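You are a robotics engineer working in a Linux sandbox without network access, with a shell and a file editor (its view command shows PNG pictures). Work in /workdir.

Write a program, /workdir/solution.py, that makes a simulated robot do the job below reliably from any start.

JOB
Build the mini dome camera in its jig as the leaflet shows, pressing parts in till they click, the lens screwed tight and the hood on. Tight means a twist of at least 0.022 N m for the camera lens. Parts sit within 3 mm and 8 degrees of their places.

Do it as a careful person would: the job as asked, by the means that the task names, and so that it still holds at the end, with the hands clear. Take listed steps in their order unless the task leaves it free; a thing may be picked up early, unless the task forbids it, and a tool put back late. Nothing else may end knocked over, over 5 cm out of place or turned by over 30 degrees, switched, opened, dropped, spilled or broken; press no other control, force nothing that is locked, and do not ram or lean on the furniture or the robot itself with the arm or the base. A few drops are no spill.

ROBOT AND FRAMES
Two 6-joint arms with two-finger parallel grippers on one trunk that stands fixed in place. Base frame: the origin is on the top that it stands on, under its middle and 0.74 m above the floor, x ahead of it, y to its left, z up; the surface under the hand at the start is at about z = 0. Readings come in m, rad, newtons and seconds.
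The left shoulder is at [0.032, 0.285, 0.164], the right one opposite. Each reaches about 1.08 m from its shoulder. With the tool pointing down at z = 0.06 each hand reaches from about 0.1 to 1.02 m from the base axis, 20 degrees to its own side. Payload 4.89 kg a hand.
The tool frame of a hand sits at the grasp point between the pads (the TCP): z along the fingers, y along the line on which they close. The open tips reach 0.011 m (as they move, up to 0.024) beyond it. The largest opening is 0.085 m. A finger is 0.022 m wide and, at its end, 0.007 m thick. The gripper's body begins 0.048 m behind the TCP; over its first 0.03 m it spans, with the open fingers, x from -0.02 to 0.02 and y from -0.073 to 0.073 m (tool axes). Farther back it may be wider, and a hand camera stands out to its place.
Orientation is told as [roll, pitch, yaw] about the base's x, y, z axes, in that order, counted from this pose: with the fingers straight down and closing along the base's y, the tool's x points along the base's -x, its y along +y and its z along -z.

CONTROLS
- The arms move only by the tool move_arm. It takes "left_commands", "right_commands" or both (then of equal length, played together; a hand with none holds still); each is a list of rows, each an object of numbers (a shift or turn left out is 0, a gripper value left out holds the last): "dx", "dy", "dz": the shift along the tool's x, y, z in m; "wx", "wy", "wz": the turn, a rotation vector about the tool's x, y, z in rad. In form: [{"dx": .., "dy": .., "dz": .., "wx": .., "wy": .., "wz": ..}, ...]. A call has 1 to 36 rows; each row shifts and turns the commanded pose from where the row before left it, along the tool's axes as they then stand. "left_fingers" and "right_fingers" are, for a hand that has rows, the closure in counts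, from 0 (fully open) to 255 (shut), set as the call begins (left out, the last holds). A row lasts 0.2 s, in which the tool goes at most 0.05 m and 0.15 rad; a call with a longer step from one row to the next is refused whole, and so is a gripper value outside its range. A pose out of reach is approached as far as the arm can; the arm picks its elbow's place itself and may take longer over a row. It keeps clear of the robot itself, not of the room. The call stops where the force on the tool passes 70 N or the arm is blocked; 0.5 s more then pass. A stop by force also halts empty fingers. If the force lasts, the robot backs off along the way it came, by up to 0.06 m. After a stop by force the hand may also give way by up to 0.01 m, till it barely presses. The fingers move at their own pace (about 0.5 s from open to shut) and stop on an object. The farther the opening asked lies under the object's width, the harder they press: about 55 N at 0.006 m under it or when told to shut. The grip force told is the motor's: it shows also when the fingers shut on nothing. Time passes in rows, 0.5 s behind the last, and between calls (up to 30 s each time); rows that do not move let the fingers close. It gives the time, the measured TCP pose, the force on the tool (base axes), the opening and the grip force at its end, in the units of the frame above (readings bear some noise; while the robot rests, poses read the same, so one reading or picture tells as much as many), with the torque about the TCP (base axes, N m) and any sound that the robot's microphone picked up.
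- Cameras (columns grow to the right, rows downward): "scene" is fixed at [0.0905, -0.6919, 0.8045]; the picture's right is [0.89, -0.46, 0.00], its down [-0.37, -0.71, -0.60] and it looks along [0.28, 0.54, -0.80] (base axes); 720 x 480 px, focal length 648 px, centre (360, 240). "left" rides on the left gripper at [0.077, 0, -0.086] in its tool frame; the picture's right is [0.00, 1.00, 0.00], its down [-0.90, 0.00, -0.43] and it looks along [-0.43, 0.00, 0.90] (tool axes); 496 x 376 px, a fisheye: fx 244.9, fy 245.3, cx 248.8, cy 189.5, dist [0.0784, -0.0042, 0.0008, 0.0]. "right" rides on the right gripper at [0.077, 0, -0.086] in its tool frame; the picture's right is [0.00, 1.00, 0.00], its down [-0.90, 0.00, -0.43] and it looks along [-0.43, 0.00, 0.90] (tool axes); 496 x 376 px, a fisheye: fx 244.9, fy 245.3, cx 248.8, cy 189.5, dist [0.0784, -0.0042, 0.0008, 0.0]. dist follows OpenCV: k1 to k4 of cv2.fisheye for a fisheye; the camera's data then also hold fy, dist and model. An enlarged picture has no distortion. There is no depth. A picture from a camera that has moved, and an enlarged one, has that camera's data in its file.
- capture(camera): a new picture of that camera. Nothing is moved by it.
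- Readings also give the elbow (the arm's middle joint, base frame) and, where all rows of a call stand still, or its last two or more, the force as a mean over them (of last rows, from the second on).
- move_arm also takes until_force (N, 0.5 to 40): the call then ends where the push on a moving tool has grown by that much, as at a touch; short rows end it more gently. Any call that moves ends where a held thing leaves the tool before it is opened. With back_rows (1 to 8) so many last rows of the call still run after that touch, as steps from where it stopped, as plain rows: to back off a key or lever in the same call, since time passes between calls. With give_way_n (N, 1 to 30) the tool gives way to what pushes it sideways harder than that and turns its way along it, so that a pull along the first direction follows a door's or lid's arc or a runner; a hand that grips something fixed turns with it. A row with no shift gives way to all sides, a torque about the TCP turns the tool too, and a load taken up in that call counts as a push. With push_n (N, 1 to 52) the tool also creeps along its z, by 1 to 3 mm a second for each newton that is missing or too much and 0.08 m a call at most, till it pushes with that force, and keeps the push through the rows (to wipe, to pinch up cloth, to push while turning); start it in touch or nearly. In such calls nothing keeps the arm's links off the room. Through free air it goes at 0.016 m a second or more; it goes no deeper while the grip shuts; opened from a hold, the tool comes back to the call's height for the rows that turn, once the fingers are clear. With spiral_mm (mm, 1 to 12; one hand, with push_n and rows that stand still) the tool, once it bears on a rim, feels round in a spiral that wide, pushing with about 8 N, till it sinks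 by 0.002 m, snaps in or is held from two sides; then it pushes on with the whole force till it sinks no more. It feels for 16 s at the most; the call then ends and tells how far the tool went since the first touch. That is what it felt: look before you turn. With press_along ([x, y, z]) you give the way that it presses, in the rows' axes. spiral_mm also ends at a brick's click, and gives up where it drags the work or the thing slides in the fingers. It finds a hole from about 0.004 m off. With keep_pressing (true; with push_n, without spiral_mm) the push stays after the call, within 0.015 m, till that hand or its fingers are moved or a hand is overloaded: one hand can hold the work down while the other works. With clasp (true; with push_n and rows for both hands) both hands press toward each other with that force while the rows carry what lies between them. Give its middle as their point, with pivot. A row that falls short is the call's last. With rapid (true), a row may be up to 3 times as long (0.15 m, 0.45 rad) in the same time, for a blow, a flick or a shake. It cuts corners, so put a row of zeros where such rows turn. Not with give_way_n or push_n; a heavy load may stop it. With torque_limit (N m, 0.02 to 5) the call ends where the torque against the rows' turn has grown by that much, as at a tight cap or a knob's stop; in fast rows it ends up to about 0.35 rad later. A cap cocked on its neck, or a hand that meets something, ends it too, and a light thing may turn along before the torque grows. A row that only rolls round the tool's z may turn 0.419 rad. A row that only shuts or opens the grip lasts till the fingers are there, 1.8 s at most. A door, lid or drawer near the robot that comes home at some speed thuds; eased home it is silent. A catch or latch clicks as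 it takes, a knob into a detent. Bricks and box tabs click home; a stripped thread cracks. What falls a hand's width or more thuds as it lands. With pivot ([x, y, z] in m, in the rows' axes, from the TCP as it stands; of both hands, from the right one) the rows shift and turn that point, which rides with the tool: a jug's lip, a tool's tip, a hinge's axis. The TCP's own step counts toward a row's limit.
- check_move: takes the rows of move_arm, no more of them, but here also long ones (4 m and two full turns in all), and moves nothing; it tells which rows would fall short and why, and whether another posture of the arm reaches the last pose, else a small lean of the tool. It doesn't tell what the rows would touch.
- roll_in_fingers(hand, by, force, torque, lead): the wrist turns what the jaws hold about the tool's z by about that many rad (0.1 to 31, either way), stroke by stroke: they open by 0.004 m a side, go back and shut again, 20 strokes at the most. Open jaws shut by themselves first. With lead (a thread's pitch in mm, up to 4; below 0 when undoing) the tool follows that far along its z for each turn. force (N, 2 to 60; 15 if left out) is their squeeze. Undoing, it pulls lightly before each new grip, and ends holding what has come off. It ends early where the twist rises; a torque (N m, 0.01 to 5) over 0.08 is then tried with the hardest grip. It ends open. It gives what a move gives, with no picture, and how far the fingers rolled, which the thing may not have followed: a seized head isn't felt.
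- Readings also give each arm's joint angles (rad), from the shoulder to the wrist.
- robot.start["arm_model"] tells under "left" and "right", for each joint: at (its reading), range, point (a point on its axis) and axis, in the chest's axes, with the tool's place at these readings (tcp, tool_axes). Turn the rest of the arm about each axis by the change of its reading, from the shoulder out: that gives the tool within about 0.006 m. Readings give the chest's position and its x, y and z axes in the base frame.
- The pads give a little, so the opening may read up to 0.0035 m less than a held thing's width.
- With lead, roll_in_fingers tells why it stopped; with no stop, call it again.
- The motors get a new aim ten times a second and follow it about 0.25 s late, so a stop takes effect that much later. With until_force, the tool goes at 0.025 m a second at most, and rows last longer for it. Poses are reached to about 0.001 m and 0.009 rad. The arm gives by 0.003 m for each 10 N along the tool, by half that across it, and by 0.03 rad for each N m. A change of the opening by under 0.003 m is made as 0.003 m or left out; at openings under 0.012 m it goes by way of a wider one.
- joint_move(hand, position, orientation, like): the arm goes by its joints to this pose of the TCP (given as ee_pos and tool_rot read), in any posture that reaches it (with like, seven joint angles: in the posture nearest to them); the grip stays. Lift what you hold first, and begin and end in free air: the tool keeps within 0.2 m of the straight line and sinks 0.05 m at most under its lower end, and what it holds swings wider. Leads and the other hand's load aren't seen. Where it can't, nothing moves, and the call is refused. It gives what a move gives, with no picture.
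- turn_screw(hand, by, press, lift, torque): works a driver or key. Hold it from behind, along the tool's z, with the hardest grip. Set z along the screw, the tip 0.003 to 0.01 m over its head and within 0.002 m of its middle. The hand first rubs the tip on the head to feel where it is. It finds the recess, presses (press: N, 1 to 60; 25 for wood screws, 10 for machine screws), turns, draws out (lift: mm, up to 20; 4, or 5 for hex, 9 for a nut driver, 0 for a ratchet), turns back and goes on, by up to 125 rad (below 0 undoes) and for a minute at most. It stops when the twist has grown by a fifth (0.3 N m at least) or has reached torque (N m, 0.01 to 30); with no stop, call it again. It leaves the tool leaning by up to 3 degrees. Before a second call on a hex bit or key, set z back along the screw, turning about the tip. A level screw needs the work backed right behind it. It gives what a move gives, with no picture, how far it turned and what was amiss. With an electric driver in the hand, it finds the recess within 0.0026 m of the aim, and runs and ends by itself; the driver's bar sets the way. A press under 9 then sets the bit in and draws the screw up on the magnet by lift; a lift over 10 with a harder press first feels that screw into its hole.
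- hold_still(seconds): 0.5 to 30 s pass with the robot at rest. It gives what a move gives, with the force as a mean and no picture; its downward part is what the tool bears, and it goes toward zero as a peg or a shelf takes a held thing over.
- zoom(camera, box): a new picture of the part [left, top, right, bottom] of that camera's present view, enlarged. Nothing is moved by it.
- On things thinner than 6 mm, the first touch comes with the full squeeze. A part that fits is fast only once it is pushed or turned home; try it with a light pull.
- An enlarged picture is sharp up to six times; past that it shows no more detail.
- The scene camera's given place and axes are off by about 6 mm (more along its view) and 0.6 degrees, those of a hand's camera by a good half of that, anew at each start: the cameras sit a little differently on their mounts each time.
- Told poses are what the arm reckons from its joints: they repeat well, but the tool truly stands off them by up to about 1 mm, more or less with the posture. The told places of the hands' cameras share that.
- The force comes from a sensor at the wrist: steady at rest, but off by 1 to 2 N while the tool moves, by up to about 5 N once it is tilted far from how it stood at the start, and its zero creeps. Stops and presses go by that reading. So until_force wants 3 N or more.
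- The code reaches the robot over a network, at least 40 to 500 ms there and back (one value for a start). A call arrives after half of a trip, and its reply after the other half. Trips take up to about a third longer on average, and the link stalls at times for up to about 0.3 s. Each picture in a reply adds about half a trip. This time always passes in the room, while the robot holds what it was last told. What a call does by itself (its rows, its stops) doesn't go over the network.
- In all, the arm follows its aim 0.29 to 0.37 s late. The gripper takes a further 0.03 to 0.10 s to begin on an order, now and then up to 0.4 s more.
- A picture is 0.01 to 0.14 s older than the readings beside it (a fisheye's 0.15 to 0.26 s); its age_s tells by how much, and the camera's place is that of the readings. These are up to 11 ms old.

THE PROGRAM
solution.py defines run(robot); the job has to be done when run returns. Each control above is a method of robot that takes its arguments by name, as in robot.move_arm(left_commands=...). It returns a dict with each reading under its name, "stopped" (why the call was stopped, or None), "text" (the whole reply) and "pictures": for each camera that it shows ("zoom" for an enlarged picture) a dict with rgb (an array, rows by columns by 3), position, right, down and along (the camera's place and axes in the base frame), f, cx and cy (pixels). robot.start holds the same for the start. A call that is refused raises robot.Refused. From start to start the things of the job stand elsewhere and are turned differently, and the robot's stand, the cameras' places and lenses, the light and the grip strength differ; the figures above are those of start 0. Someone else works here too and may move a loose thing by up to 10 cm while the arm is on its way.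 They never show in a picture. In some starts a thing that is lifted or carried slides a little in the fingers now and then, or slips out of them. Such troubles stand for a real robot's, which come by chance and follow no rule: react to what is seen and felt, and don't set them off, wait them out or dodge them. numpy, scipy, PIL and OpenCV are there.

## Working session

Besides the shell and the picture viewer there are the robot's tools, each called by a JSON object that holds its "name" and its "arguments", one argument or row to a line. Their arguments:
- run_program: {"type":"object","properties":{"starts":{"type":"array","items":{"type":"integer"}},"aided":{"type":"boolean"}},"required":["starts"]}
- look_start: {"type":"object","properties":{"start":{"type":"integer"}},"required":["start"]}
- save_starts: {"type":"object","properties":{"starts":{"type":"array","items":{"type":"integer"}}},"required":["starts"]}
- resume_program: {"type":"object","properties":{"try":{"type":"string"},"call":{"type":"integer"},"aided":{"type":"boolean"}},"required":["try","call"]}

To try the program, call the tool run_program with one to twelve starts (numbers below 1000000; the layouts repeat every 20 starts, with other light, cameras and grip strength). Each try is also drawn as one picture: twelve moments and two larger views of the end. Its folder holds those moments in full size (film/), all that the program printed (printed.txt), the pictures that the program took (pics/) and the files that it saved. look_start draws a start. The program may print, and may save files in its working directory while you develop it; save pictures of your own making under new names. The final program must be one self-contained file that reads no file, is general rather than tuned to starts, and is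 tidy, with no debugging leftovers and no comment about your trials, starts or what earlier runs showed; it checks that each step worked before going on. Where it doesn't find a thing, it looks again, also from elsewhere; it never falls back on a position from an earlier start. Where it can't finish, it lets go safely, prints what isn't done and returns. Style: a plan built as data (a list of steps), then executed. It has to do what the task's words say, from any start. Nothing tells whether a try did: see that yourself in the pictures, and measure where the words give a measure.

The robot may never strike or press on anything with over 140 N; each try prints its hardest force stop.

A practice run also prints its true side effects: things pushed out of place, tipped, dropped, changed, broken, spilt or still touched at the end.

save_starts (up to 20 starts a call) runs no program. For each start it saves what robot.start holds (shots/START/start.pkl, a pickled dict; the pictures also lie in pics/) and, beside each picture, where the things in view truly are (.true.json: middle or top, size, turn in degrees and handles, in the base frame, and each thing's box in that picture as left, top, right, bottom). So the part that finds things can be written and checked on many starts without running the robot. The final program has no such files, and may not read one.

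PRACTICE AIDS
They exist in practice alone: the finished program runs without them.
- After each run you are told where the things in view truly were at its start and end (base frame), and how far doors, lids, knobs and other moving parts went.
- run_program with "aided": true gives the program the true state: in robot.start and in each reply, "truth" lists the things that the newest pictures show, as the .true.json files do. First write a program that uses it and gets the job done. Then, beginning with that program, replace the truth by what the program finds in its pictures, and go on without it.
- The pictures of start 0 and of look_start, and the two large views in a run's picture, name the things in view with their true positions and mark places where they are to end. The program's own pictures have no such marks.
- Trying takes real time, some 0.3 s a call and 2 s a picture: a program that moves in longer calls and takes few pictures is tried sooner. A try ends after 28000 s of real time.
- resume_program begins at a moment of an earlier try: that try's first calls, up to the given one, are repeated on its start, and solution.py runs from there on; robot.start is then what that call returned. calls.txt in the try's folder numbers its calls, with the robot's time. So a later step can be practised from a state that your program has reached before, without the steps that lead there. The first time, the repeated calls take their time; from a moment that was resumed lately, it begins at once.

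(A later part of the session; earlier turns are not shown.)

{"name": "run_program", "arguments": {
  "starts": [500,503,504,505,506,508,509]
}}

```text
start 500: the program ran to its end; ended at 1552 s after 767 calls; force stops 0; side effects: none; picture: runs/042_start500/film.png
truly, at the start (base frame, m): sealing ring middle [0.37, 0.165, 0.018], turned -90.0 degrees; infrared lamp ring middle [0.35, -0.3, 0.021], turned -90.0 degrees; dome liner middle [0.207, -0.402, 0.022], turned -11.0 degrees; round circuit board middle [0.37, 0.03, 0.025], turned -70.0 degrees; power module middle [0.286, 0.027, 0.011], turned -129.0 degrees; speaker middle [0.446, 0.152, 0.015], turned -68.0 degrees; microphone middle [0.232, 0.214, 0.012], turned 84.0 degrees; pan ring middle [0.276, -0.233, 0.024], turned 28.0 degrees; camera eyeball middle [0.331, -0.401, 0.022], turned -95.0 degrees; image sensor middle [0.407, -0.239, 0.017], turned 89.0 degrees; camera lens middle [0.439, -0.205, 0.016], turned 151.0 degrees; mini dome hood middle [0.39, -0.12, 0.047], turned -90.0 degrees; dome leaflet middle [0.574, -0.106, 0.133], turned -89.0 degrees; dome kit board middle [0.305, -0.12, 0.011], turned -90.0 degrees; mini dome base middle [0.252, -0.12, 0.024], turned -90.0 degrees
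truly, at the end (base frame, m): sealing ring middle [0.245, -0.12, 0.02], turned -95.0 degrees; infrared lamp ring middle [0.246, -0.12, 0.072], turned -61.0 degrees; dome liner middle [0.245, -0.12, 0.054], turned 23.0 degrees; round circuit board middle [0.245, -0.12, 0.029], turned -91.0 degrees; power module middle [0.244, -0.154, 0.032], turned 89.0 degrees; speaker middle [0.246, -0.087, 0.03], turned -118.0 degrees; microphone middle [0.269, -0.097, 0.031], turned -169.0 degrees; pan ring middle [0.245, -0.12, 0.05], turned 89.0 degrees; camera eyeball middle [0.245, -0.12, 0.055], turned 89.0 degrees; image sensor middle [0.245, -0.12, 0.072], turned 88.0 degrees; camera lens middle [0.245, -0.12, 0.082], turned 145.0 degrees; mini dome hood middle [0.245, -0.12, 0.06], turned -97.0 degrees
Setback: the fingers didn't get round the sealing ring.
The sealing ring is in.
The circuit board is in.
The microphone is in.
The speaker is in.
The power module is in.
The pan ring is in.
The eyeball is in.
The image sensor is in.
The lamp ring is in.
The lens is tight, at a twist of 0.034 N m.
The lens is in.
The liner is in.
The hood is in.

start 503: the program ran to its end; ended at 1555 s after 768 calls; force stops 0; side effects: none; picture: runs/042_start503/film.png
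truly, at the start (base frame, m): sealing ring middle [0.37, 0.163, 0.028], turned -90.0 degrees; infrared lamp ring middle [0.35, -0.3, 0.021], turned -90.0 degrees; dome liner middle [0.293, -0.424, 0.022], turned 116.0 degrees; round circuit board middle [0.388, 0.081, 0.023], turned -157.0 degrees; power module middle [0.253, -0.023, 0.011], turned 106.0 degrees; speaker middle [0.25, 0.105, 0.015], turned -121.0 degrees; microphone middle [0.262, 0.011, 0.012], turned 73.0 degrees; pan ring middle [0.275, -0.246, 0.024], turned -116.0 degrees; camera eyeball middle [0.402, -0.417, 0.022], turned -31.0 degrees; image sensor middle [0.444, -0.197, 0.017], turned -67.0 degrees; camera lens middle [0.402, -0.249, 0.016], turned 37.0 degrees; mini dome hood middle [0.39, -0.12, 0.047], turned -90.0 degrees; dome leaflet middle [0.57, -0.12, 0.133], turned -90.0 degrees; teal t-shirt middle [0.321, 0.564, 0.046], its own corners (two of the hem, then the upper outer ends) [[0.364, 0.662, 0.002], [0.345, 0.63, 0.001], [0.281, 0.661, 0.031], [0.295, 0.66, 0.004]], the middle of its top edge [0.299, 0.505, 0.079], 12% lying open
truly, at the end (base frame, m): sealing ring middle [0.246, -0.121, 0.02], turned -119.0 degrees; infrared lamp ring middle [0.246, -0.12, 0.072], turned -94.0 degrees; dome liner middle [0.246, -0.12, 0.054], turned 156.0 degrees; round circuit board middle [0.246, -0.12, 0.029], turned -90.0 degrees; power module middle [0.246, -0.154, 0.032], turned 90.0 degrees; speaker middle [0.246, -0.087, 0.03], turned -168.0 degrees; microphone middle [0.269, -0.097, 0.031], turned 165.0 degrees; pan ring middle [0.246, -0.12, 0.05], turned -94.0 degrees; camera eyeball middle [0.246, -0.12, 0.055], turned 86.0 degrees; image sensor middle [0.246, -0.12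, 0.072], turned -94.0 degrees; camera lens middle [0.246, -0.12, 0.082], turned 75.0 degrees; mini dome hood middle [0.246, -0.12, 0.06], turned -96.0 degrees
The sealing ring is in.
The circuit board is in.
The microphone is in.
The speaker is in.
The power module is in.
The pan ring is in.
The eyeball is in.
The image sensor is in.
The lamp ring is in.
The lens is tight, at a twist of 0.038 N m.
The lens is in.
The liner is in.
The hood is in.

start 504: the program ran to its end; ended at 1363 s after 715 calls; force stops 0; side effects: none; picture: runs/042_start504/film.png
truly, at the start (base frame, m): sealing ring middle [0.42, 0.215, 0.018], turned -90.0 degrees; infrared lamp ring middle [0.4, -0.25, 0.021], turned -90.0 degrees; dome liner middle [0.322, -0.386, 0.022], turned -51.0 degrees; round circuit board middle [0.42, 0.08, 0.025], turned -70.0 degrees; power module middle [0.349, 0.004, 0.011], turned -32.0 degrees; speaker middle [0.32, 0.216, 0.015], turned -158.0 degrees; microphone middle [0.275, 0.057, 0.012], turned -20.0 degrees; pan ring middle [0.312, -0.164, 0.024], turned 97.0 degrees; camera eyeball middle [0.329, -0.253, 0.022], turned -179.0 degrees; image sensor middle [0.448, -0.263, 0.017], turned -139.0 degrees; camera lens middle [0.431, -0.17, 0.016], turned -48.0 degrees; mini dome hood middle [0.455, -0.042, 0.047], turned 82.0 degrees; dome leaflet middle [0.625, -0.089, 0.133], turned -90.0 degrees; teal t-shirt middle [0.371, 0.614, 0.046], its own corners (two of the hem, then the upper outer ends) [[0.414, 0.712, 0.002], [0.395, 0.68, 0.001], [0.331, 0.71, 0.031], [0.346, 0.71, 0.004]], the middle of its top edge [0.35, 0.555, 0.079], 12% lying open; dome kit board middle [0.355, -0.07, 0.011], turned -90.0 degrees
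truly, at the end (base frame, m): sealing ring middle [0.296, -0.07, 0.02], turned -95.0 degrees; infrared lamp ring middle [0.296, -0.07, 0.072], turned -31.0 degrees; dome liner middle [0.295, -0.069, 0.054], turned 2.0 degrees; round circuit board middle [0.295, -0.07, 0.029], turned -90.0 degrees; power module middle [0.295, -0.104, 0.032], turned 90.0 degrees; speaker middle [0.295, -0.037, 0.03], turned -161.0 degrees; microphone middle [0.318, -0.046, 0.031], turned 165.0 degrees; pan ring middle [0.295, -0.07, 0.05], turned 90.0 degrees; camera eyeball middle [0.295, -0.07, 0.055], turned -91.0 degrees; image sensor middle [0.295, -0.07, 0.072], turned 180.0 degrees; camera lens middle [0.295, -0.07, 0.082], turned -51.0 degrees; mini dome hood middle [0.295, -0.07, 0.06], turned 80.0 degrees
The sealing ring is in.
The circuit board is in.
The microphone is in.
The speaker is in.
The power module is in.
The pan ring is in.
The eyeball is in.
The image sensor is in.
The lamp ring is in.
The lens is tight, at a twist of 0.034 N m.
The lens is in.
The liner is in.
The hood is in.

start 505: the program ran to its end; ended at 747 s after 316 calls; force stops 0; side effects: none; picture: runs/042_start505/film.png
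truly, at the start (base frame, m): sealing ring middle [0.42, 0.215, 0.018], turned -90.0 degrees; infrared lamp ring middle [0.4, -0.25, 0.021], turned -90.0 degrees; dome liner middle [0.326, -0.35, 0.022], turned -78.0 degrees; round circuit board middle [0.42, 0.08, 0.025], turned -70.0 degrees; power module middle [0.52, 0.259, 0.003], turned -166.0 degrees; speaker middle [0.291, 0.076, 0.015], turned 6.0 degrees; microphone middle [0.313, 0.243, 0.012], turned -172.0 degrees; pan ring middle [0.305, -0.195, 0.024], turned -75.0 degrees; camera eyeball middle [0.484, -0.314, 0.022], turned 70.0 degrees; image sensor middle [0.49, -0.258, 0.017], turned -53.0 degrees; camera lens middle [0.493, 0.003, 0.016], turned 93.0 degrees; mini dome hood middle [0.446, -0.091, 0.047], turned 66.0 degrees; dome leaflet middle [0.629, -0.04, 0.133], turned -91.0 degrees; dome kit board middle [0.355, -0.07, 0.011], turned -90.0 degrees; mini dome base middle [0.302, -0.07, 0.024], turned -90.0 degrees
truly, at the end (base frame, m): sealing ring middle [0.296, -0.07, 0.02], turned -16.0 degrees; infrared lamp ring middle [0.4, -0.25, 0.021], turned -90.0 degrees; dome liner middle [0.326, -0.35, 0.022], turned -78.0 degrees; round circuit board middle [0.296, -0.07, 0.031], turned -80.0 degrees; power module middle [0.52, 0.259, 0.003], turned -166.0 degrees; speaker middle [0.291, 0.076, 0.015], turned 6.0 degrees; microphone middle [0.313, 0.244, 0.012], turned 97.0 degrees; pan ring middle [0.305, -0.195, 0.024], turned -75.0 degrees; camera eyeball middle [0.484, -0.314, 0.022], turned 70.0 degrees; image sensor middle [0.49, -0.258, 0.017], turned -53.0 degrees; camera lens middle [0.493, 0.003, 0.016], turned 93.0 degrees; mini dome hood middle [0.446, -0.091, 0.047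], turned 66.0 degrees
The sealing ring is in.
Setback: the circuit board doesn't lie in its seat.
Setback: the circuit board doesn't lie in its seat.
Setback: the circuit board doesn't lie in its seat.
Setback: the circuit board doesn't lie in its seat.
Setback: the circuit board doesn't lie in its seat.
Setback: the circuit board doesn't lie in its seat.
Setback: the circuit board doesn't lie in its seat.
Setback: the circuit board doesn't lie in its seat.
Not done: circuit board, microphone, speaker, power module, pan ring, eyeball, image sensor, lamp ring, lens, liner, hood

start 506: the program ran to its end; ended at 1796 s after 780 calls; force stops 0; side effects: none; picture: runs/042_start506/film.png
truly, at the start (base frame, m): sealing ring middle [0.42, 0.112, 0.028], turned -90.0 degrees; infrared lamp ring middle [0.4, -0.35, 0.021], turned -90.0 degrees; dome liner middle [0.412, -0.507, 0.022], turned -91.0 degrees; round circuit board middle [0.401, 0.039, 0.025], turned -49.0 degrees; power module middle [0.278, 0.131, 0.011], turned 32.0 degrees; speaker middle [0.273, 0.051, 0.015], turned 64.0 degrees; microphone middle [0.384, 0.202, 0.004], turned 103.0 degrees; pan ring middle [0.305, -0.295, 0.024], turned -75.0 degrees; camera eyeball middle [0.346, -0.406, 0.022], turned -78.0 degrees; image sensor middle [0.456, -0.245, 0.017], turned -172.0 degrees; camera lens middle [0.491, -0.307, 0.016], turned -136.0 degrees; mini dome hood middle [0.456, -0.118, 0.047], turned 93.0 degrees; dome leaflet middle [0.62, -0.17, 0.133], turned -90.0 degrees; dome kit board middle [0.355, -0.17, 0.011], turned -90.0 degrees; mini dome base middle [0.302, -0.17, 0.024], turned -90.0 degrees; teal t-shirt middle [0.371, 0.514, 0.046], its own corners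 (two of the hem, then the upper outer ends) [[0.414, 0.612, 0.002], [0.395, 0.58, 0.001], [0.331, 0.61, 0.031], [0.346, 0.61, 0.004]], the middle of its top edge [0.35, 0.455, 0.079], 12% lying open
truly, at the end (base frame, m): sealing ring middle [0.294, -0.17, 0.02], turned -119.0 degrees; infrared lamp ring middle [0.295, -0.171, 0.072], turned -154.0 degrees; dome liner middle [0.294, -0.17, 0.054], turned -141.0 degrees; round circuit board middle [0.295, -0.17, 0.029], turned -90.0 degrees; power module middle [0.295, -0.204, 0.032], turned 90.0 degrees; speaker middle [0.295, -0.137, 0.03], turned 61.0 degrees; microphone middle [0.319, -0.147, 0.031], turned 44.0 degrees; pan ring middle [0.295, -0.17, 0.05], turned -93.0 degrees; camera eyeball middle [0.295, -0.17, 0.055], turned 87.0 degrees; image sensor middle [0.295, -0.17, 0.072], turned 177.0 degrees; camera lens middle [0.295, -0.17, 0.082], turned -148.0 degrees; mini dome hood middle [0.295, -0.17, 0.06], turned 92.0 degrees
The sealing ring is in.
The circuit board is in.
The microphone is in.
The speaker is in.
The power module is in.
The pan ring is in.
The eyeball is in.
The image sensor is in.
The lamp ring is in.
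The lens is tight, at a twist of 0.042 N m.
The lens is in.
The liner is in.
The hood is in.

start 508: the program ran to its end; ended at 1624 s after 728 calls; force stops 0; side effects: none; picture: runs/042_start508/film.png
truly, at the start (base frame, m): sealing ring middle [0.42, 0.262, 0.028], turned -90.0 degrees; infrared lamp ring middle [0.4, -0.2, 0.021], turned -90.0 degrees; dome liner middle [0.416, -0.343, 0.022], turned 88.0 degrees; round circuit board middle [0.415, 0.19, 0.023], turned 111.0 degrees; power module middle [0.284, 0.125, 0.011], turned 39.0 degrees; speaker middle [0.331, 0.057, 0.015], turned 9.0 degrees; microphone middle [0.272, 0.31, 0.012], turned 122.0 degrees; pan ring middle [0.502, -0.321, 0.024], turned 135.0 degrees; camera eyeball middle [0.26, -0.29, 0.022], turned 33.0 degrees; image sensor middle [0.451, -0.199, 0.017], turned -72.0 degrees; camera lens middle [0.386, -0.107, 0.016], turned 63.0 degrees; mini dome hood middle [0.423, 0.033, 0.047], turned 3.0 degrees; dome leaflet middle [0.628, -0.016, 0.133], turned -91.0 degrees; teal t-shirt middle [0.371, 0.664, 0.046], its own corners (two of the hem, then the upper outer ends) [[0.414, 0.762, 0.002], [0.395, 0.73, 0.001], [0.331, 0.76, 0.031], [0.346, 0.76, 0.004]], the middle of its top edge [0.35, 0.605, 0.079], 12% lying open; dome kit board middle [0.355, -0.02, 0.011], turned -90.0 degrees; mini dome base middle [0.302, -0.02, 0.024], turned -90.0 degrees
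truly, at the end (base frame, m): sealing ring middle [0.296, -0.02, 0.02], turned -96.0 degrees; infrared lamp ring middle [0.296, -0.019, 0.072], turned -134.0 degrees; dome liner middle [0.416, -0.343, 0.022], turned 88.0 degrees; round circuit board middle [0.296, -0.02, 0.029], turned -90.0 degrees; power module middle [0.296, -0.054, 0.032], turned 90.0 degrees; speaker middle [0.296, 0.013, 0.03], turned 7.0 degrees; microphone middle [0.319, 0.004, 0.031], turned -61.0 degrees; pan ring middle [0.296, -0.02, 0.05], turned 89.0 degrees; camera eyeball middle [0.296, -0.02, 0.055], turned 89.0 degrees; image sensor middle [0.296, -0.02, 0.072], turned -90.0 degrees; camera lens middle [0.386, -0.107, 0.016], turned 63.0 degrees; mini dome hood middle [0.423, 0.033, 0.047], turned 3.0 degrees
The sealing ring is in.
The circuit board is in.
The microphone is in.
The speaker is in.
The power module is in.
The pan ring is in.
The eyeball is in.
The image sensor is in.
Setback: the lamp ring slipped out of the fingers.
Setback: the lamp ring is nowhere to be seen.
Setback: the lamp ring is nowhere to be seen.
Setback: the lamp ring is nowhere to be seen.
Setback: the lamp ring is nowhere to be seen.
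Setback: the lamp ring is nowhere to be seen.
Setback: the lamp ring is nowhere to be seen.
Setback: the lamp ring is nowhere to be seen.
Not done: lamp ring, lens, liner, hood

start 509: the program ran to its end; ended at 1677 s after 778 calls; force stops 0; side effects: none; picture: runs/042_start509/film.png
truly, at the start (base frame, m): sealing ring middle [0.42, 0.265, 0.018], turned -90.0 degrees; infrared lamp ring middle [0.4, -0.2, 0.021], turned -90.0 degrees; dome liner middle [0.469, -0.267, 0.022], turned -173.0 degrees; round circuit board middle [0.42, 0.13, 0.025], turned -70.0 degrees; power module middle [0.493, 0.229, 0.011], turned 137.0 degrees; speaker middle [0.303, 0.323, 0.015], turned 125.0 degrees; microphone middle [0.323, 0.116, 0.012], turned -177.0 degrees; pan ring middle [0.345, -0.131, 0.024], turned -80.0 degrees; camera eyeball middle [0.451, -0.352, 0.022], turned 97.0 degrees; image sensor middle [0.4, -0.13, 0.017], turned -78.0 degrees; camera lens middle [0.441, -0.123, 0.016], turned -166.0 degrees; mini dome hood middle [0.44, -0.02, 0.047], turned -90.0 degrees; dome leaflet middle [0.623, -0.086, 0.133], turned -89.0 degrees; dome kit board middle [0.355, -0.02, 0.011], turned -90.0 degrees; mini dome base middle [0.302, -0.02, 0.024], turned -90.0 degrees; teal t-shirt middle [0.371, 0.664, 0.046], its own corners (two of the hem, then the upper outer ends) [[0.414, 0.762, 0.002], [0.395, 0.73, 0.001], [0.331, 0.76, 0.031], [0.346, 0.76, 0.004]], the middle of its top edge [0.35, 0.605, 0.079], 12% lying open
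truly, at the end (base frame, m): sealing ring middle [0.295, -0.019, 0.02], turned -100.0 degrees; infrared lamp ring middle [0.296, -0.019, 0.072], turned -154.0 degrees; dome liner middle [0.296, -0.019, 0.054], turned -135.0 degrees; round circuit board middle [0.295, -0.019, 0.029], turned -93.0 degrees; power module middle [0.294, -0.053, 0.032], turned 87.0 degrees; speaker middle [0.297, 0.014, 0.03], turned 142.0 degrees; microphone middle [0.32, 0.003, 0.031], turned -169.0 degrees; pan ring middle [0.295, -0.019, 0.05], turned -94.0 degrees; camera eyeball middle [0.295, -0.019, 0.055], turned -94.0 degrees; image sensor middle [0.295, -0.019, 0.072], turned -94.0 degrees; camera lens middle [0.295, -0.019, 0.082], turned -174.0 degrees; mini dome hood middle [0.295, -0.019, 0.06], turned -99.0 degrees
The sealing ring is in.
The circuit board is in.
The microphone is in.
The speaker is in.
The power module is in.
The pan ring is in.
The eyeball is in.
The image sensor is in.
The lamp ring is in.
The lens is tight, at a twist of 0.043 N m.
The lens is in.
The liner is in.
The hood is in.
```

```bash
cd /workdir; ls dev | head -100; wc -l dev/?_*.py
```

```text
a_geometry.py
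b_kit.py
bench100.pkl
bench103.pkl
bench106.pkl
bench108.pkl
bench110.pkl
bench111.pkl
bench112.pkl
bench116.pkl
bench117.pkl
bench118.pkl
build.py
c_view.py
ck.py
ckb.py
d_arms.py
data.py
e.py
e_bench.py
ed.py
exp.py
exp_lens.py
exp_lib.py
f_grips.py
fit9.pkl
fit_all.py
fit_base.py
fitdims.py
g_job.py
gr.py
h_assembly.py
lensturn.py
lg.py
lib0.py
meas.py
meas2.py
mounts006.pkl
mounts008.pkl
names.py
ov.py
poses008.pkl
pv.py
r.py
resume.txt
seq.py
solution_035.txt
solution_042.txt
tail_collect.py
tail_dev.py
tail_drop.py
tail_reach.py
tail_short.py
test_att.py
test_cal.py
test_cal2.py
test_plan.py
test_survey.py
tools.py
tz.py
tz2.py
tz3.py
  199 dev/a_geometry.py
  158 dev/b_kit.py
  272 dev/c_view.py
  221 dev/d_arms.py
  230 dev/e_bench.py
  224 dev/f_grips.py
  324 dev/g_job.py
  276 dev/h_assembly.py
 1904 total
```

```bash
cd /workdir; cat dev/a_geometry.py dev/b_kit.py
```

```text
"""Builds the mini dome camera in its jig, as its leaflet shows."""
from collections import Counter
from copy import copy
from dataclasses import dataclass
from functools import cache, cached_property, lru_cache
from itertools import cycle, product

import cv2
import numpy as np
from numpy.lib.stride_tricks import sliding_window_view
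from scipy.optimize import least_squares
from scipy.spatial import ConvexHull, cKDTree
from scipy.spatial.transform import Rotation

MM = 0.001
X, Y, Z = np.eye(3)


# ---------------------------------------------------------------- poses (4 x 4 matrices)

def turn(vector):
    return Rotation.from_rotvec(vector).as_matrix()


def pose(position=(0, 0, 0), rotation=np.eye(3)):
    result = np.eye(4)
    result[:3, :3], result[:3, 3] = rotation, position
    return result


def spin(angle, axis=Z):
    return pose(rotation=turn(angle * np.asarray(axis)))


def inverse(a):
    return pose(-a[:3, :3].T @ a[:3, 3], a[:3, :3].T)


def apply(a, points):
    return np.asarray(points) @ a[:3, :3].T + a[:3, 3]


def unit(v):
    return v / (np.linalg.norm(v, axis=-1, keepdims=True) + 1e-12)


def turn_between(a, b):
    """The rotation vector, in base axes, that turns pose a into pose b."""
    return Rotation.from_matrix(b[:3, :3] @ a[:3, :3].T).as_rotvec()


def distance(a, b):
    return float(np.linalg.norm(a[:3, 3] - b[:3, 3]))


def angle_between(u, v):
    return float(np.arccos(np.clip(unit(u) @ unit(v), -1, 1)))


def shortest_turn(u, v):
    """The rotation matrix that takes direction u to direction v the shortest way."""
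    axis = np.cross(u, v)
    if np.linalg.norm(axis) < 1e-9:
        axis = np.cross(u, X if abs(u[0]) < 0.9 else Y)
    return turn(unit(axis) * angle_between(u, v))


def nudged(a, step):
    """Pose a, shifted by step[:3] and turned about its own origin by step[3:], in base axes."""
    return pose(a[:3, 3] + step[:3], turn(step[3:]) @ a[:3, :3])


def shifted(a, offset):
    return pose(a[:3, 3] + offset, a[:3, :3])


# ---------------------------------------------------------------- shapes (drawn in mm)

def circle(radius, z, at=(0, 0), count=48):
    angles = np.arange(count) * 2 * np.pi / count
    return np.stack([at[0] + radius * np.cos(angles), at[1] + radius * np.sin(angles), np.full(count, z)], 1)


def rectangle(length, width, z, at=(0, 0)):
    corners = np.array([[1, 1], [-1, 1], [-1, -1], [1, -1]]) * [length / 2, width / 2] + at
    return np.c_[corners, np.full(4, z)]


def loft(loops, paint, place=np.eye(4)):
    """A solid skinned over loops that run up its outside; paint names one colour, or one a band."""
    paints = [paint] * len(loops) if isinstance(paint, str) else paint
    return apply(place, np.array(loops, float)) * MM, paints


def lathe(profile, paint, at=(0, 0), count=48, place=np.eye(4)):
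    return loft([circle(r, z, at, count) for r, z in profile], paint, place)


def block(length, width, low, high, paint, at=(0, 0), place=np.eye(4)):
    sizes = [(0, 0, low), (length, width, low), (length, width, high), (0, 0, high)]
    return loft([rectangle(*size, at) for size in sizes], paint, place)


def rod(radius, low, high, paint, at=(0, 0), count=24, place=np.eye(4)):
    return lathe([(0, low), (radius, low), (radius, high), (0, high)], paint, at, count, place)


def tube(outer, inner, low, high, paint, at=(0, 0), count=48):
    return lathe([(inner, low), (outer, low), (outer, high), (inner, high)], paint, at, count)


def frame(outer, inner, low, high, paint, at=(0, 0)):
    sizes = [(*inner, low), (*outer, low), (*outer, high), (*inner, high)]
    return loft([rectangle(*size, at) for size in sizes], paint)


class Shape:
    """Solids as four-sided faces, with the edges between them and a cloud of surface points."""

    def __init__(self, *solids):
        quads, paints, edges, sides = [], [], [], []
        for loops, paint in solids:
            onward = np.roll(loops, -1, 1)
            above = np.roll(loops, -1, 0)
            number = len(paints) + np.arange(loops.size // 3).reshape(loops.shape[:2])
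            quads.append(np.stack([loops, onward, np.roll(onward, -1, 0), above], 2).reshape(-1, 4, 3))
            paints += list(np.repeat(paint, loops.shape[1]))
            for end, axis in ((onward, 0), (above, 1)):
                edges.append(np.stack([loops, end], 2).reshape(-1, 2, 3))
                sides.append(np.stack([number, np.roll(number, 1, axis)], 2).reshape(-1, 2))
        quads, paints, edges, sides = np.vstack(quads), np.array(paints), np.vstack(edges), np.vstack(sides)
        normals = np.cross(quads[:, 2] - quads[:, 0], quads[:, 3] - quads[:, 1])
        areas = np.linalg.norm(normals, axis=1) / 2
        real = areas > 1e-11
        keep = real[sides].all(1) & (np.linalg.norm(edges[:, 1] - edges[:, 0], axis=1) > 1e-6)
        self.edges, self.sides = edges[keep], (np.cumsum(real) - 1)[sides[keep]]
        self.quads, self.paints, self.areas, self.normals = quads[real], paints[real], areas[real], unit(normals[real])
        one, other = self.sides.T
        sharp = (self.normals[one] * self.normals[other]).sum(1) < 0.8
        self.crease = sharp | (self.paints[one] != self.paints[other])
        corners = self.quads.reshape(-1, 3)
        self.middle = (corners.min(0) + corners.max(0)) / 2
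        self.radius = np.linalg.norm(corners - self.middle, axis=1).max()
        self.corners = np.unique(corners.round(5), axis=0)

    def scatter(self, count):
        """Evenly strewn surface points, and the face that each lies on."""
        order = np.arange(count) + 0.5
        faces = np.searchsorted(np.cumsum(self.areas), order / count * self.areas.sum())
        u, v = (order * 0.7548777 % 1)[:, None], (order * 0.5698403 % 1)[:, None]
        a, b, c, d = self.quads[faces].transpose(1, 0, 2)
        return (a + u * (b - a)) * (1 - v) + (d + u * (c - d)) * v, faces

    def cloud(self, spacing=1.5 * MM):
        points = np.vstack([self.corners, self.scatter(int(2 * self.areas.sum() / spacing ** 2))[0]])
        return points[np.unique(np.round(points / spacing), axis=0, return_index=True)[1]]

    def faces_toward(self, place, eye):
        local = apply(inverse(place), eye)
        return ((local - self.quads[:, 0]) * self.normals).sum(1) > 0


def in_sight(points, eye, bodies):
    """Which of the points the eye sees past the bodies, given as (shape, pose) pairs."""
    seen = np.ones(len(points), bool)
    rays = unit(points - eye).astype(np.float32)
    ranges = np.linalg.norm(points - eye, axis=1)
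    for shape, place in bodies:
        middle = apply(place, shape.middle) - eye
        near = np.flatnonzero(seen & (np.linalg.norm(np.cross(rays, middle), axis=1) < shape.radius))
        if not len(near):
            continue
        front = shape.faces_toward(place, eye)
        quads = apply(place, shape.quads[front]) - eye
        normals = shape.normals[front] @ place[:3, :3].T
        walls = unit(np.cross(quads, np.roll(quads, -1, 1))).astype(np.float32)
        within = rays[near] @ walls[:, 0].T <= 1e-6
        for side in (1, 2, 3):
            within &= rays[near] @ walls[:, side].T <= 1e-6
        ray, face = np.nonzero(within)
        ray = near[ray]
        slope = np.minimum((rays[ray] * normals[face]).sum(1), -1e-6)
        depth = (quads[face, 0] * normals[face]).sum(1) / slope
        seen[ray[(ranges[ray] - depth) * -slope > 0.12 * MM]] = False
    return seen


def outline(shape, place, eye, spacing):
    """Points, in the shape's frame, along its creases and its silhouette, with their directions."""
    front = shape.faces_toward(place, eye)[shape.sides]
    edges = shape.edges[(front[:, 0] != front[:, 1]) | (shape.crease & front.any(1))]
    spans = edges[:, 1] - edges[:, 0]
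    sight = unit(apply(inverse(place), eye) - edges[:, 0])
    lengths = np.linalg.norm(np.cross(spans, sight), axis=1)
    ends = np.cumsum(lengths)
    marks = np.arange(spacing / 2, ends[-1], spacing)
    which = np.searchsorted(ends, marks)
    share = (ends[which] - marks) / lengths[which]
    return edges[which, 1] - share[:, None] * spans[which], unit(spans[which])


# ---------------------------------------------------------------- the kit (mm; each part upright on z = 0)

def can(radius, height, paint):
    profile = [(0, 0), (radius - 0.7, 0), (radius, 0.7), (radius, height - 0.5), (radius - 0.5, height), (0, height)]
    return lathe(profile, paint, count=24)


def tab_and_gland():
    return (block(7.3, 11.7, 14, 17.7, "white", (-40, 0)),
            rod(3.8, 45, 63.6, "dark", place=pose(5 * Z, turn(np.pi / 2 * Y))))


def draw_base():
    dish = [(0, 0), (49.9, 0), (49.9, 9.9), (45.8, 9.9), (45.8, 16.5), (45, 18), (43.2, 18), (42, 14.3), (0, 14.3)]
    post = [(0, 14), (9, 14), (9, 25.1), (8, 26.1), (6, 26.1), (6, 30.1), (4.9, 31), (0, 31)]
    return Shape(tube(55.9, 50.5, 0, 6.1, "cream"), lathe(dish, "white"), lathe(post, "metal", count=24),
                 *tab_and_gland())


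def draw_circuit_board():
    angles = np.radians(np.r_[np.linspace(-168.5, 168.5, 46), 176, -176])
    round_about = np.c_[np.cos(angles), np.sin(angles)]
    rim = np.vstack([41.5 * round_about[:-2], [(-35.2, 6.8), (-35.2, -6.8)]])
    hole = 9.4 * round_about
    plate = [np.c_[loop, np.full(48, z)] for loop, z in ((hole, 0), (rim, 0), (rim, 1.9), (hole, 1.9))]
    slot = [(18.8, 6.6, 1.9), (23, 11, 1.9), (23, 11, 6.9), (20.4, 7.7, 6.9), (18.8, 6.6, 6.1)]
    chips = [(-21, 0, 12, 12), (-19, 18, 10, 6), (4, 17, 8, 4), (18, 6, 5, 8), (18, -18, 8, 10), (0, -17, 5, 5),
             (-20, -17, 6, 8)]
    return Shape(loft(plate, "green"), loft([rectangle(*size, (0, -34)) for size in slot], "cream"),
                 tube(8.5, 6.4, 1.9, 5.9, "cream", (0, 32.9), 24), tube(6.5, 4.4, 1.9, 5.9, "cream", (23.3, 23.3), 24),
                 block(12, 15.8, 1.9, 13.9, "metal", (33.1, 0)),
                 *(block(length, width, 1.9, 2.8, "dark", (x, y)) for x, y, length, width in chips))


def draw_power_module():
    return Shape(block(18, 5.8, 0, 6.3, "dark"), block(19.8, 5.8, 6.3, 17.1, "blue"),
                 block(10.2, 6.4, 8.1, 15.1, "dark"))


def draw_pan_ring():
    solids = [tube(27.1, 6.3, 0, 6, "dark", count=24)]
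    for y in (-21.5, 21.5):
        solids.append(block(13.9, 3, 6, 22.2, "dark", (0, y)))
        for side in (-1, 1):
            levels = [(0, 22.2, 5.15), (3.6, 22.2, 5.15), (3.6, 29.3, 5.15), (2.1, 30.9, 5.9), (0, 30.9, 5.9)]
            solids.append(loft([rectangle(size, 3 * (size > 0), z, (side * x, y)) for size, z, x in levels], "dark"))
    return Shape(*solids)


def draw_eyeball():
    ball = [circle(18.9 * np.cos(a), 19.9 + 18.9 * np.sin(a)) for a in np.linspace(-1.134, 0.491, 9)]
    square = 9 * circle(1, 0) / np.abs(circle(1, 0)).max(1, keepdims=True)
    loops = [circle(0, 0), circle(8, 0), *ball, square + 28.8 * Z, square + 21.8 * Z, circle(0, 21.8)]
    return Shape(loft(loops, "dark"), *(rod(3, 17, 23.3, "metal", count=16, place=pose(19.85 * Z, turn(angle * X)))
                                        for angle in (-np.pi / 2, np.pi / 2)))


def draw_lamp():
    bead = [(0, 4), *((1.75 * np.cos(a), 4.8 + 1.75 * np.sin(a)) for a in np.linspace(-0.47, np.pi / 2, 5))]
    diodes = [lathe(bead, "red", at[:2], 12) for at in circle(12.65, 0, count=12)]
    return Shape(tube(16, 7.95, 0, 4, "red"), *diodes)


def draw_lens():
    profile = [(0, 0), (4.4, 0), (5.3, 0.8), (5.3, 6.1), (8.5, 6.1), (8.5, 15.6), (4.5, 15.6), (0, 15.6)]
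    return Shape(lathe(profile, ["dark"] * 6 + ["glass"] * 2, count=24))


def draw_hood():
    shoulder = [(38.4 + 11.5 * np.cos(a), 20.6 + 11.5 * np.sin(a)) for a in np.linspace(0, 1.1, 4)]
    bubble = [(29.5 * np.cos(a), 47.9 + 29.5 * np.sin(a)) for a in np.linspace(0, np.pi / 2, 7)]
    profile = [(46.5, 0), (49.9, 0), *shoulder, (30.6, 38), (29.5, 37.7), *bubble, (0, 40), (28, 36), (46.5, 22)]
    return Shape(lathe(profile, ["white"] * 6 + ["dark"] + ["glass"] * 9 + ["white"] * 2))


def draw_stands():
    """What is fixed to the kit board, in the frame of the base."""
    holders = [(10, 6.8, 15, 175), (8, 4.7, 15, 235), (8.5, 5.5, 170, -145), (16, 12.4, 10, -210)]
    return Shape(rod(23.8, 0, 10, "cream", (125, 150)), rod(8.2, 10, 12.8, "cream", (125, 150)),
                 rod(11.5, 0, 10, "cream", (105, -180)), frame((26, 13.6), (19.5, 7.6), 0, 4, "cream", (15, 115)),
                 *(block(108, 6, 0, 8, "cream", (125, y)) for y in (260, 310)),
                 *(tube(outer, inner, 0, 4, "cream", (x, y), 24) for outer, inner, x, y in holders))


@dataclass(frozen=True, eq=False)
class Pinch:
    """Where the pads can meet a part (mm), how far the tips go past the middle, and how second-rate that is."""
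    middle: tuple
    closing: np.ndarray
    width: float
    depth: float
    cost: float = 0.0


class Part:
    """A part of the kit; symmetry counts the turns about z that leave it the same (0: it is round)."""

    def __init__(self, name, shape, paint, symmetry, seat, pinches=(), either_way_up=False):
        self.name, self.shape, self.paint, self.symmetry, self.pinches = name, shape, paint, symmetry, pinches
        self.seat = pose(MM * np.array(seat))
        self.cloud = shape.cloud()
        self.attitudes = [down for down in self.ways_to_rest() if not either_way_up or down[2] < 0.9]

    def spins(self, steps=24):
        count = self.symmetry or steps
        return [spin(2 * np.pi * number / count) for number in range(count)]

    def ways_to_rest(self):
        """The directions, in the part's frame, that can point down as it rests; upright comes first."""
        faces = ConvexHull(self.shape.corners).equations
        weight = self.shape.scatter(500)[0].mean(0)
        feet = weight - faces[:, :3] * (faces @ np.r_[weight, 1])[:, None]
        steady = faces[(np.c_[feet, np.ones(len(feet))] @ faces.T).max(1) < 0.1 * MM]
        heights, found = -steady @ np.r_[weight, 1], [-Z]
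        for down in steady[np.argsort(heights), :3][np.sort(heights) < 3.6 * heights.min()]:
            if max((turned[:3, :3] @ down @ np.transpose(found)).max() for turned in self.spins()) < np.cos(0.4):
                found.append(down if self.symmetry else np.array([np.hypot(*down[:2]), 0, down[2]]))
        return found


BASE = Part("base", draw_base(), "pale", 1, (0, 0, 0))
RING = Part("sealing ring", Shape(tube(49.85, 46.4, 0, 2.9, "orange")), "orange", 0, (0, 0, 9.9),
            [Pinch((0, 47.5, 1.45), Y, 4.8, 2), Pinch((0, 47.5, 1.45), Y, 4.8, 0.9, 2.5)], either_way_up=True)
CIRCUIT_BOARD = Part("circuit board", draw_circuit_board(), "green", 1, (0, 0, 14.3),
                     [Pinch((33.1, 0, 10), X, 12, 4.5), Pinch((33.1, 0, 10), Y, 15.8, 3.5, 0.5)])
MICROPHONE = Part("microphone", Shape(can(3.9, 14, "gold"), rod(3.3, 14, 14.15, "dark", count=12)), "gold", 0,
                  (23.3, 23.3, 16.2), [Pinch((0, 0, 11), Y, 7.9, 3.2), Pinch((0, 0, 3), Y, 7.9, 3.2, 0.5),
                                       Pinch((0, 0, 7.1), Z, 14.2, 3.2, 1)])
SPEAKER = Part("speaker", Shape(can(5.9, 13.2, "dark")), "dark", 0, (0, 32.9, 16.2),
               [Pinch((0, 0, 10.2), Y, 11.9, 3.5), Pinch((0, 0, 2.5), Y, 11.9, 3.2, 0.5),
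                Pinch((0, 0, 6.6), Z, 13.2, 4.5, 1)], either_way_up=True)
POWER_MODULE = Part("power module", draw_power_module(), "blue", 2, (0, -34, 16.2),
                    [Pinch((0, 0, 12.5), Y, 6.4, 4), Pinch((0, 0, 2), X, 18, 2.2, 0.5), Pinch((0, 0, 3), Y, 6.4, 3, 1),
                     Pinch((0, 0, 8.55), Z, 17.1, 2.2, 1.5), Pinch((0, 0, 12), X, 19.8, 2.2, 2)])
PAN_RING = Part("pan ring", draw_pan_ring(), "dark", 2, (0, 0, 26.1),
                [Pinch((0, 0, 18), Y, 46, 8), Pinch((0, 0, 3), X, 54.2, 2.2, 0.5), Pinch((0, 0, 3), Y, 54.2, 2.2, 1)])
EYEBALL = Part("eyeball", draw_eyeball(), "dark", 2, (0, 0, 32),
               [Pinch((0, 0, 19.9), X, 37.8, 7), Pinch((0, 0, 19.9), Y, 46.6, 5, 0.5),
                *(Pinch((0, 0, 19.9), turn(yaw * Z) @ X, 37.8, 4, 1.5) for yaw in (-0.6, 0.6))])
SENSOR = Part("image sensor", Shape(block(17, 17, 0, 5.5, "dark"), tube(7.5, 5.85, 5.5, 16.9, "dark", count=24)),
              "dark", 4, (0, 0, 54.8), [Pinch((0, 0, 13.5), Y, 15, 4), Pinch((0, 0, 2.7), Y, 17, 2.2, 0.5)])
LAMP = Part("lamp ring", draw_lamp(), "red", 12, (0, 0, 60.8),
            [Pinch((0, 0, 2.2), Y, 32, 3.7), Pinch((0, 0, 2.2), Y, 32, 1.6, 0.5)])
LENS = Part("lens", draw_lens(), "dark", 0, (0, 0, 66.8),
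            [Pinch((0, 0, 12), Y, 17, 4), Pinch((0, 0, 2.3), Y, 10.6, 2.6, 0.5)])
LINER = Part("liner", Shape(tube(26.8, 24.8, 0, 26.8, "dark")), "dark", 0, (0, 0, 32.1),
             [Pinch((0, 0, 20), Y, 53.6, 8), Pinch((0, 0, 5), Y, 53.6, 4, 0.5)], either_way_up=True)
HOOD = Part("hood", draw_hood(), "pale", 0, (0, 0, 12.8), [Pinch((0, 0, 47.5), Y, 59, 6.5)])
LOOK_ALIKES = ([CIRCUIT_BOARD], [RING], [HOOD], [LAMP], [MICROPHONE], [POWER_MODULE], [LINER, PAN_RING, EYEBALL],
               [SENSOR, LENS, SPEAKER])
DECKS = ((BASE, 43, 14.3), (CIRCUIT_BOARD, 41.5, 16.2), (PAN_RING, 27, 32.1))   # flat tops: radius and height
BASE_MARKS = Shape(*tab_and_gland())
KIT_BOARD = Shape(block(300, 720, -8, 0, "board", (60, 0)))
STANDS = draw_stands()
LEAFLET = Shape(block(305, 420, -0.5, 0, "white", (152.5, 0), pose(3.8 * Z, turn(-np.pi / 3 * Y))))
BOARD_TOP = 8 * MM
```

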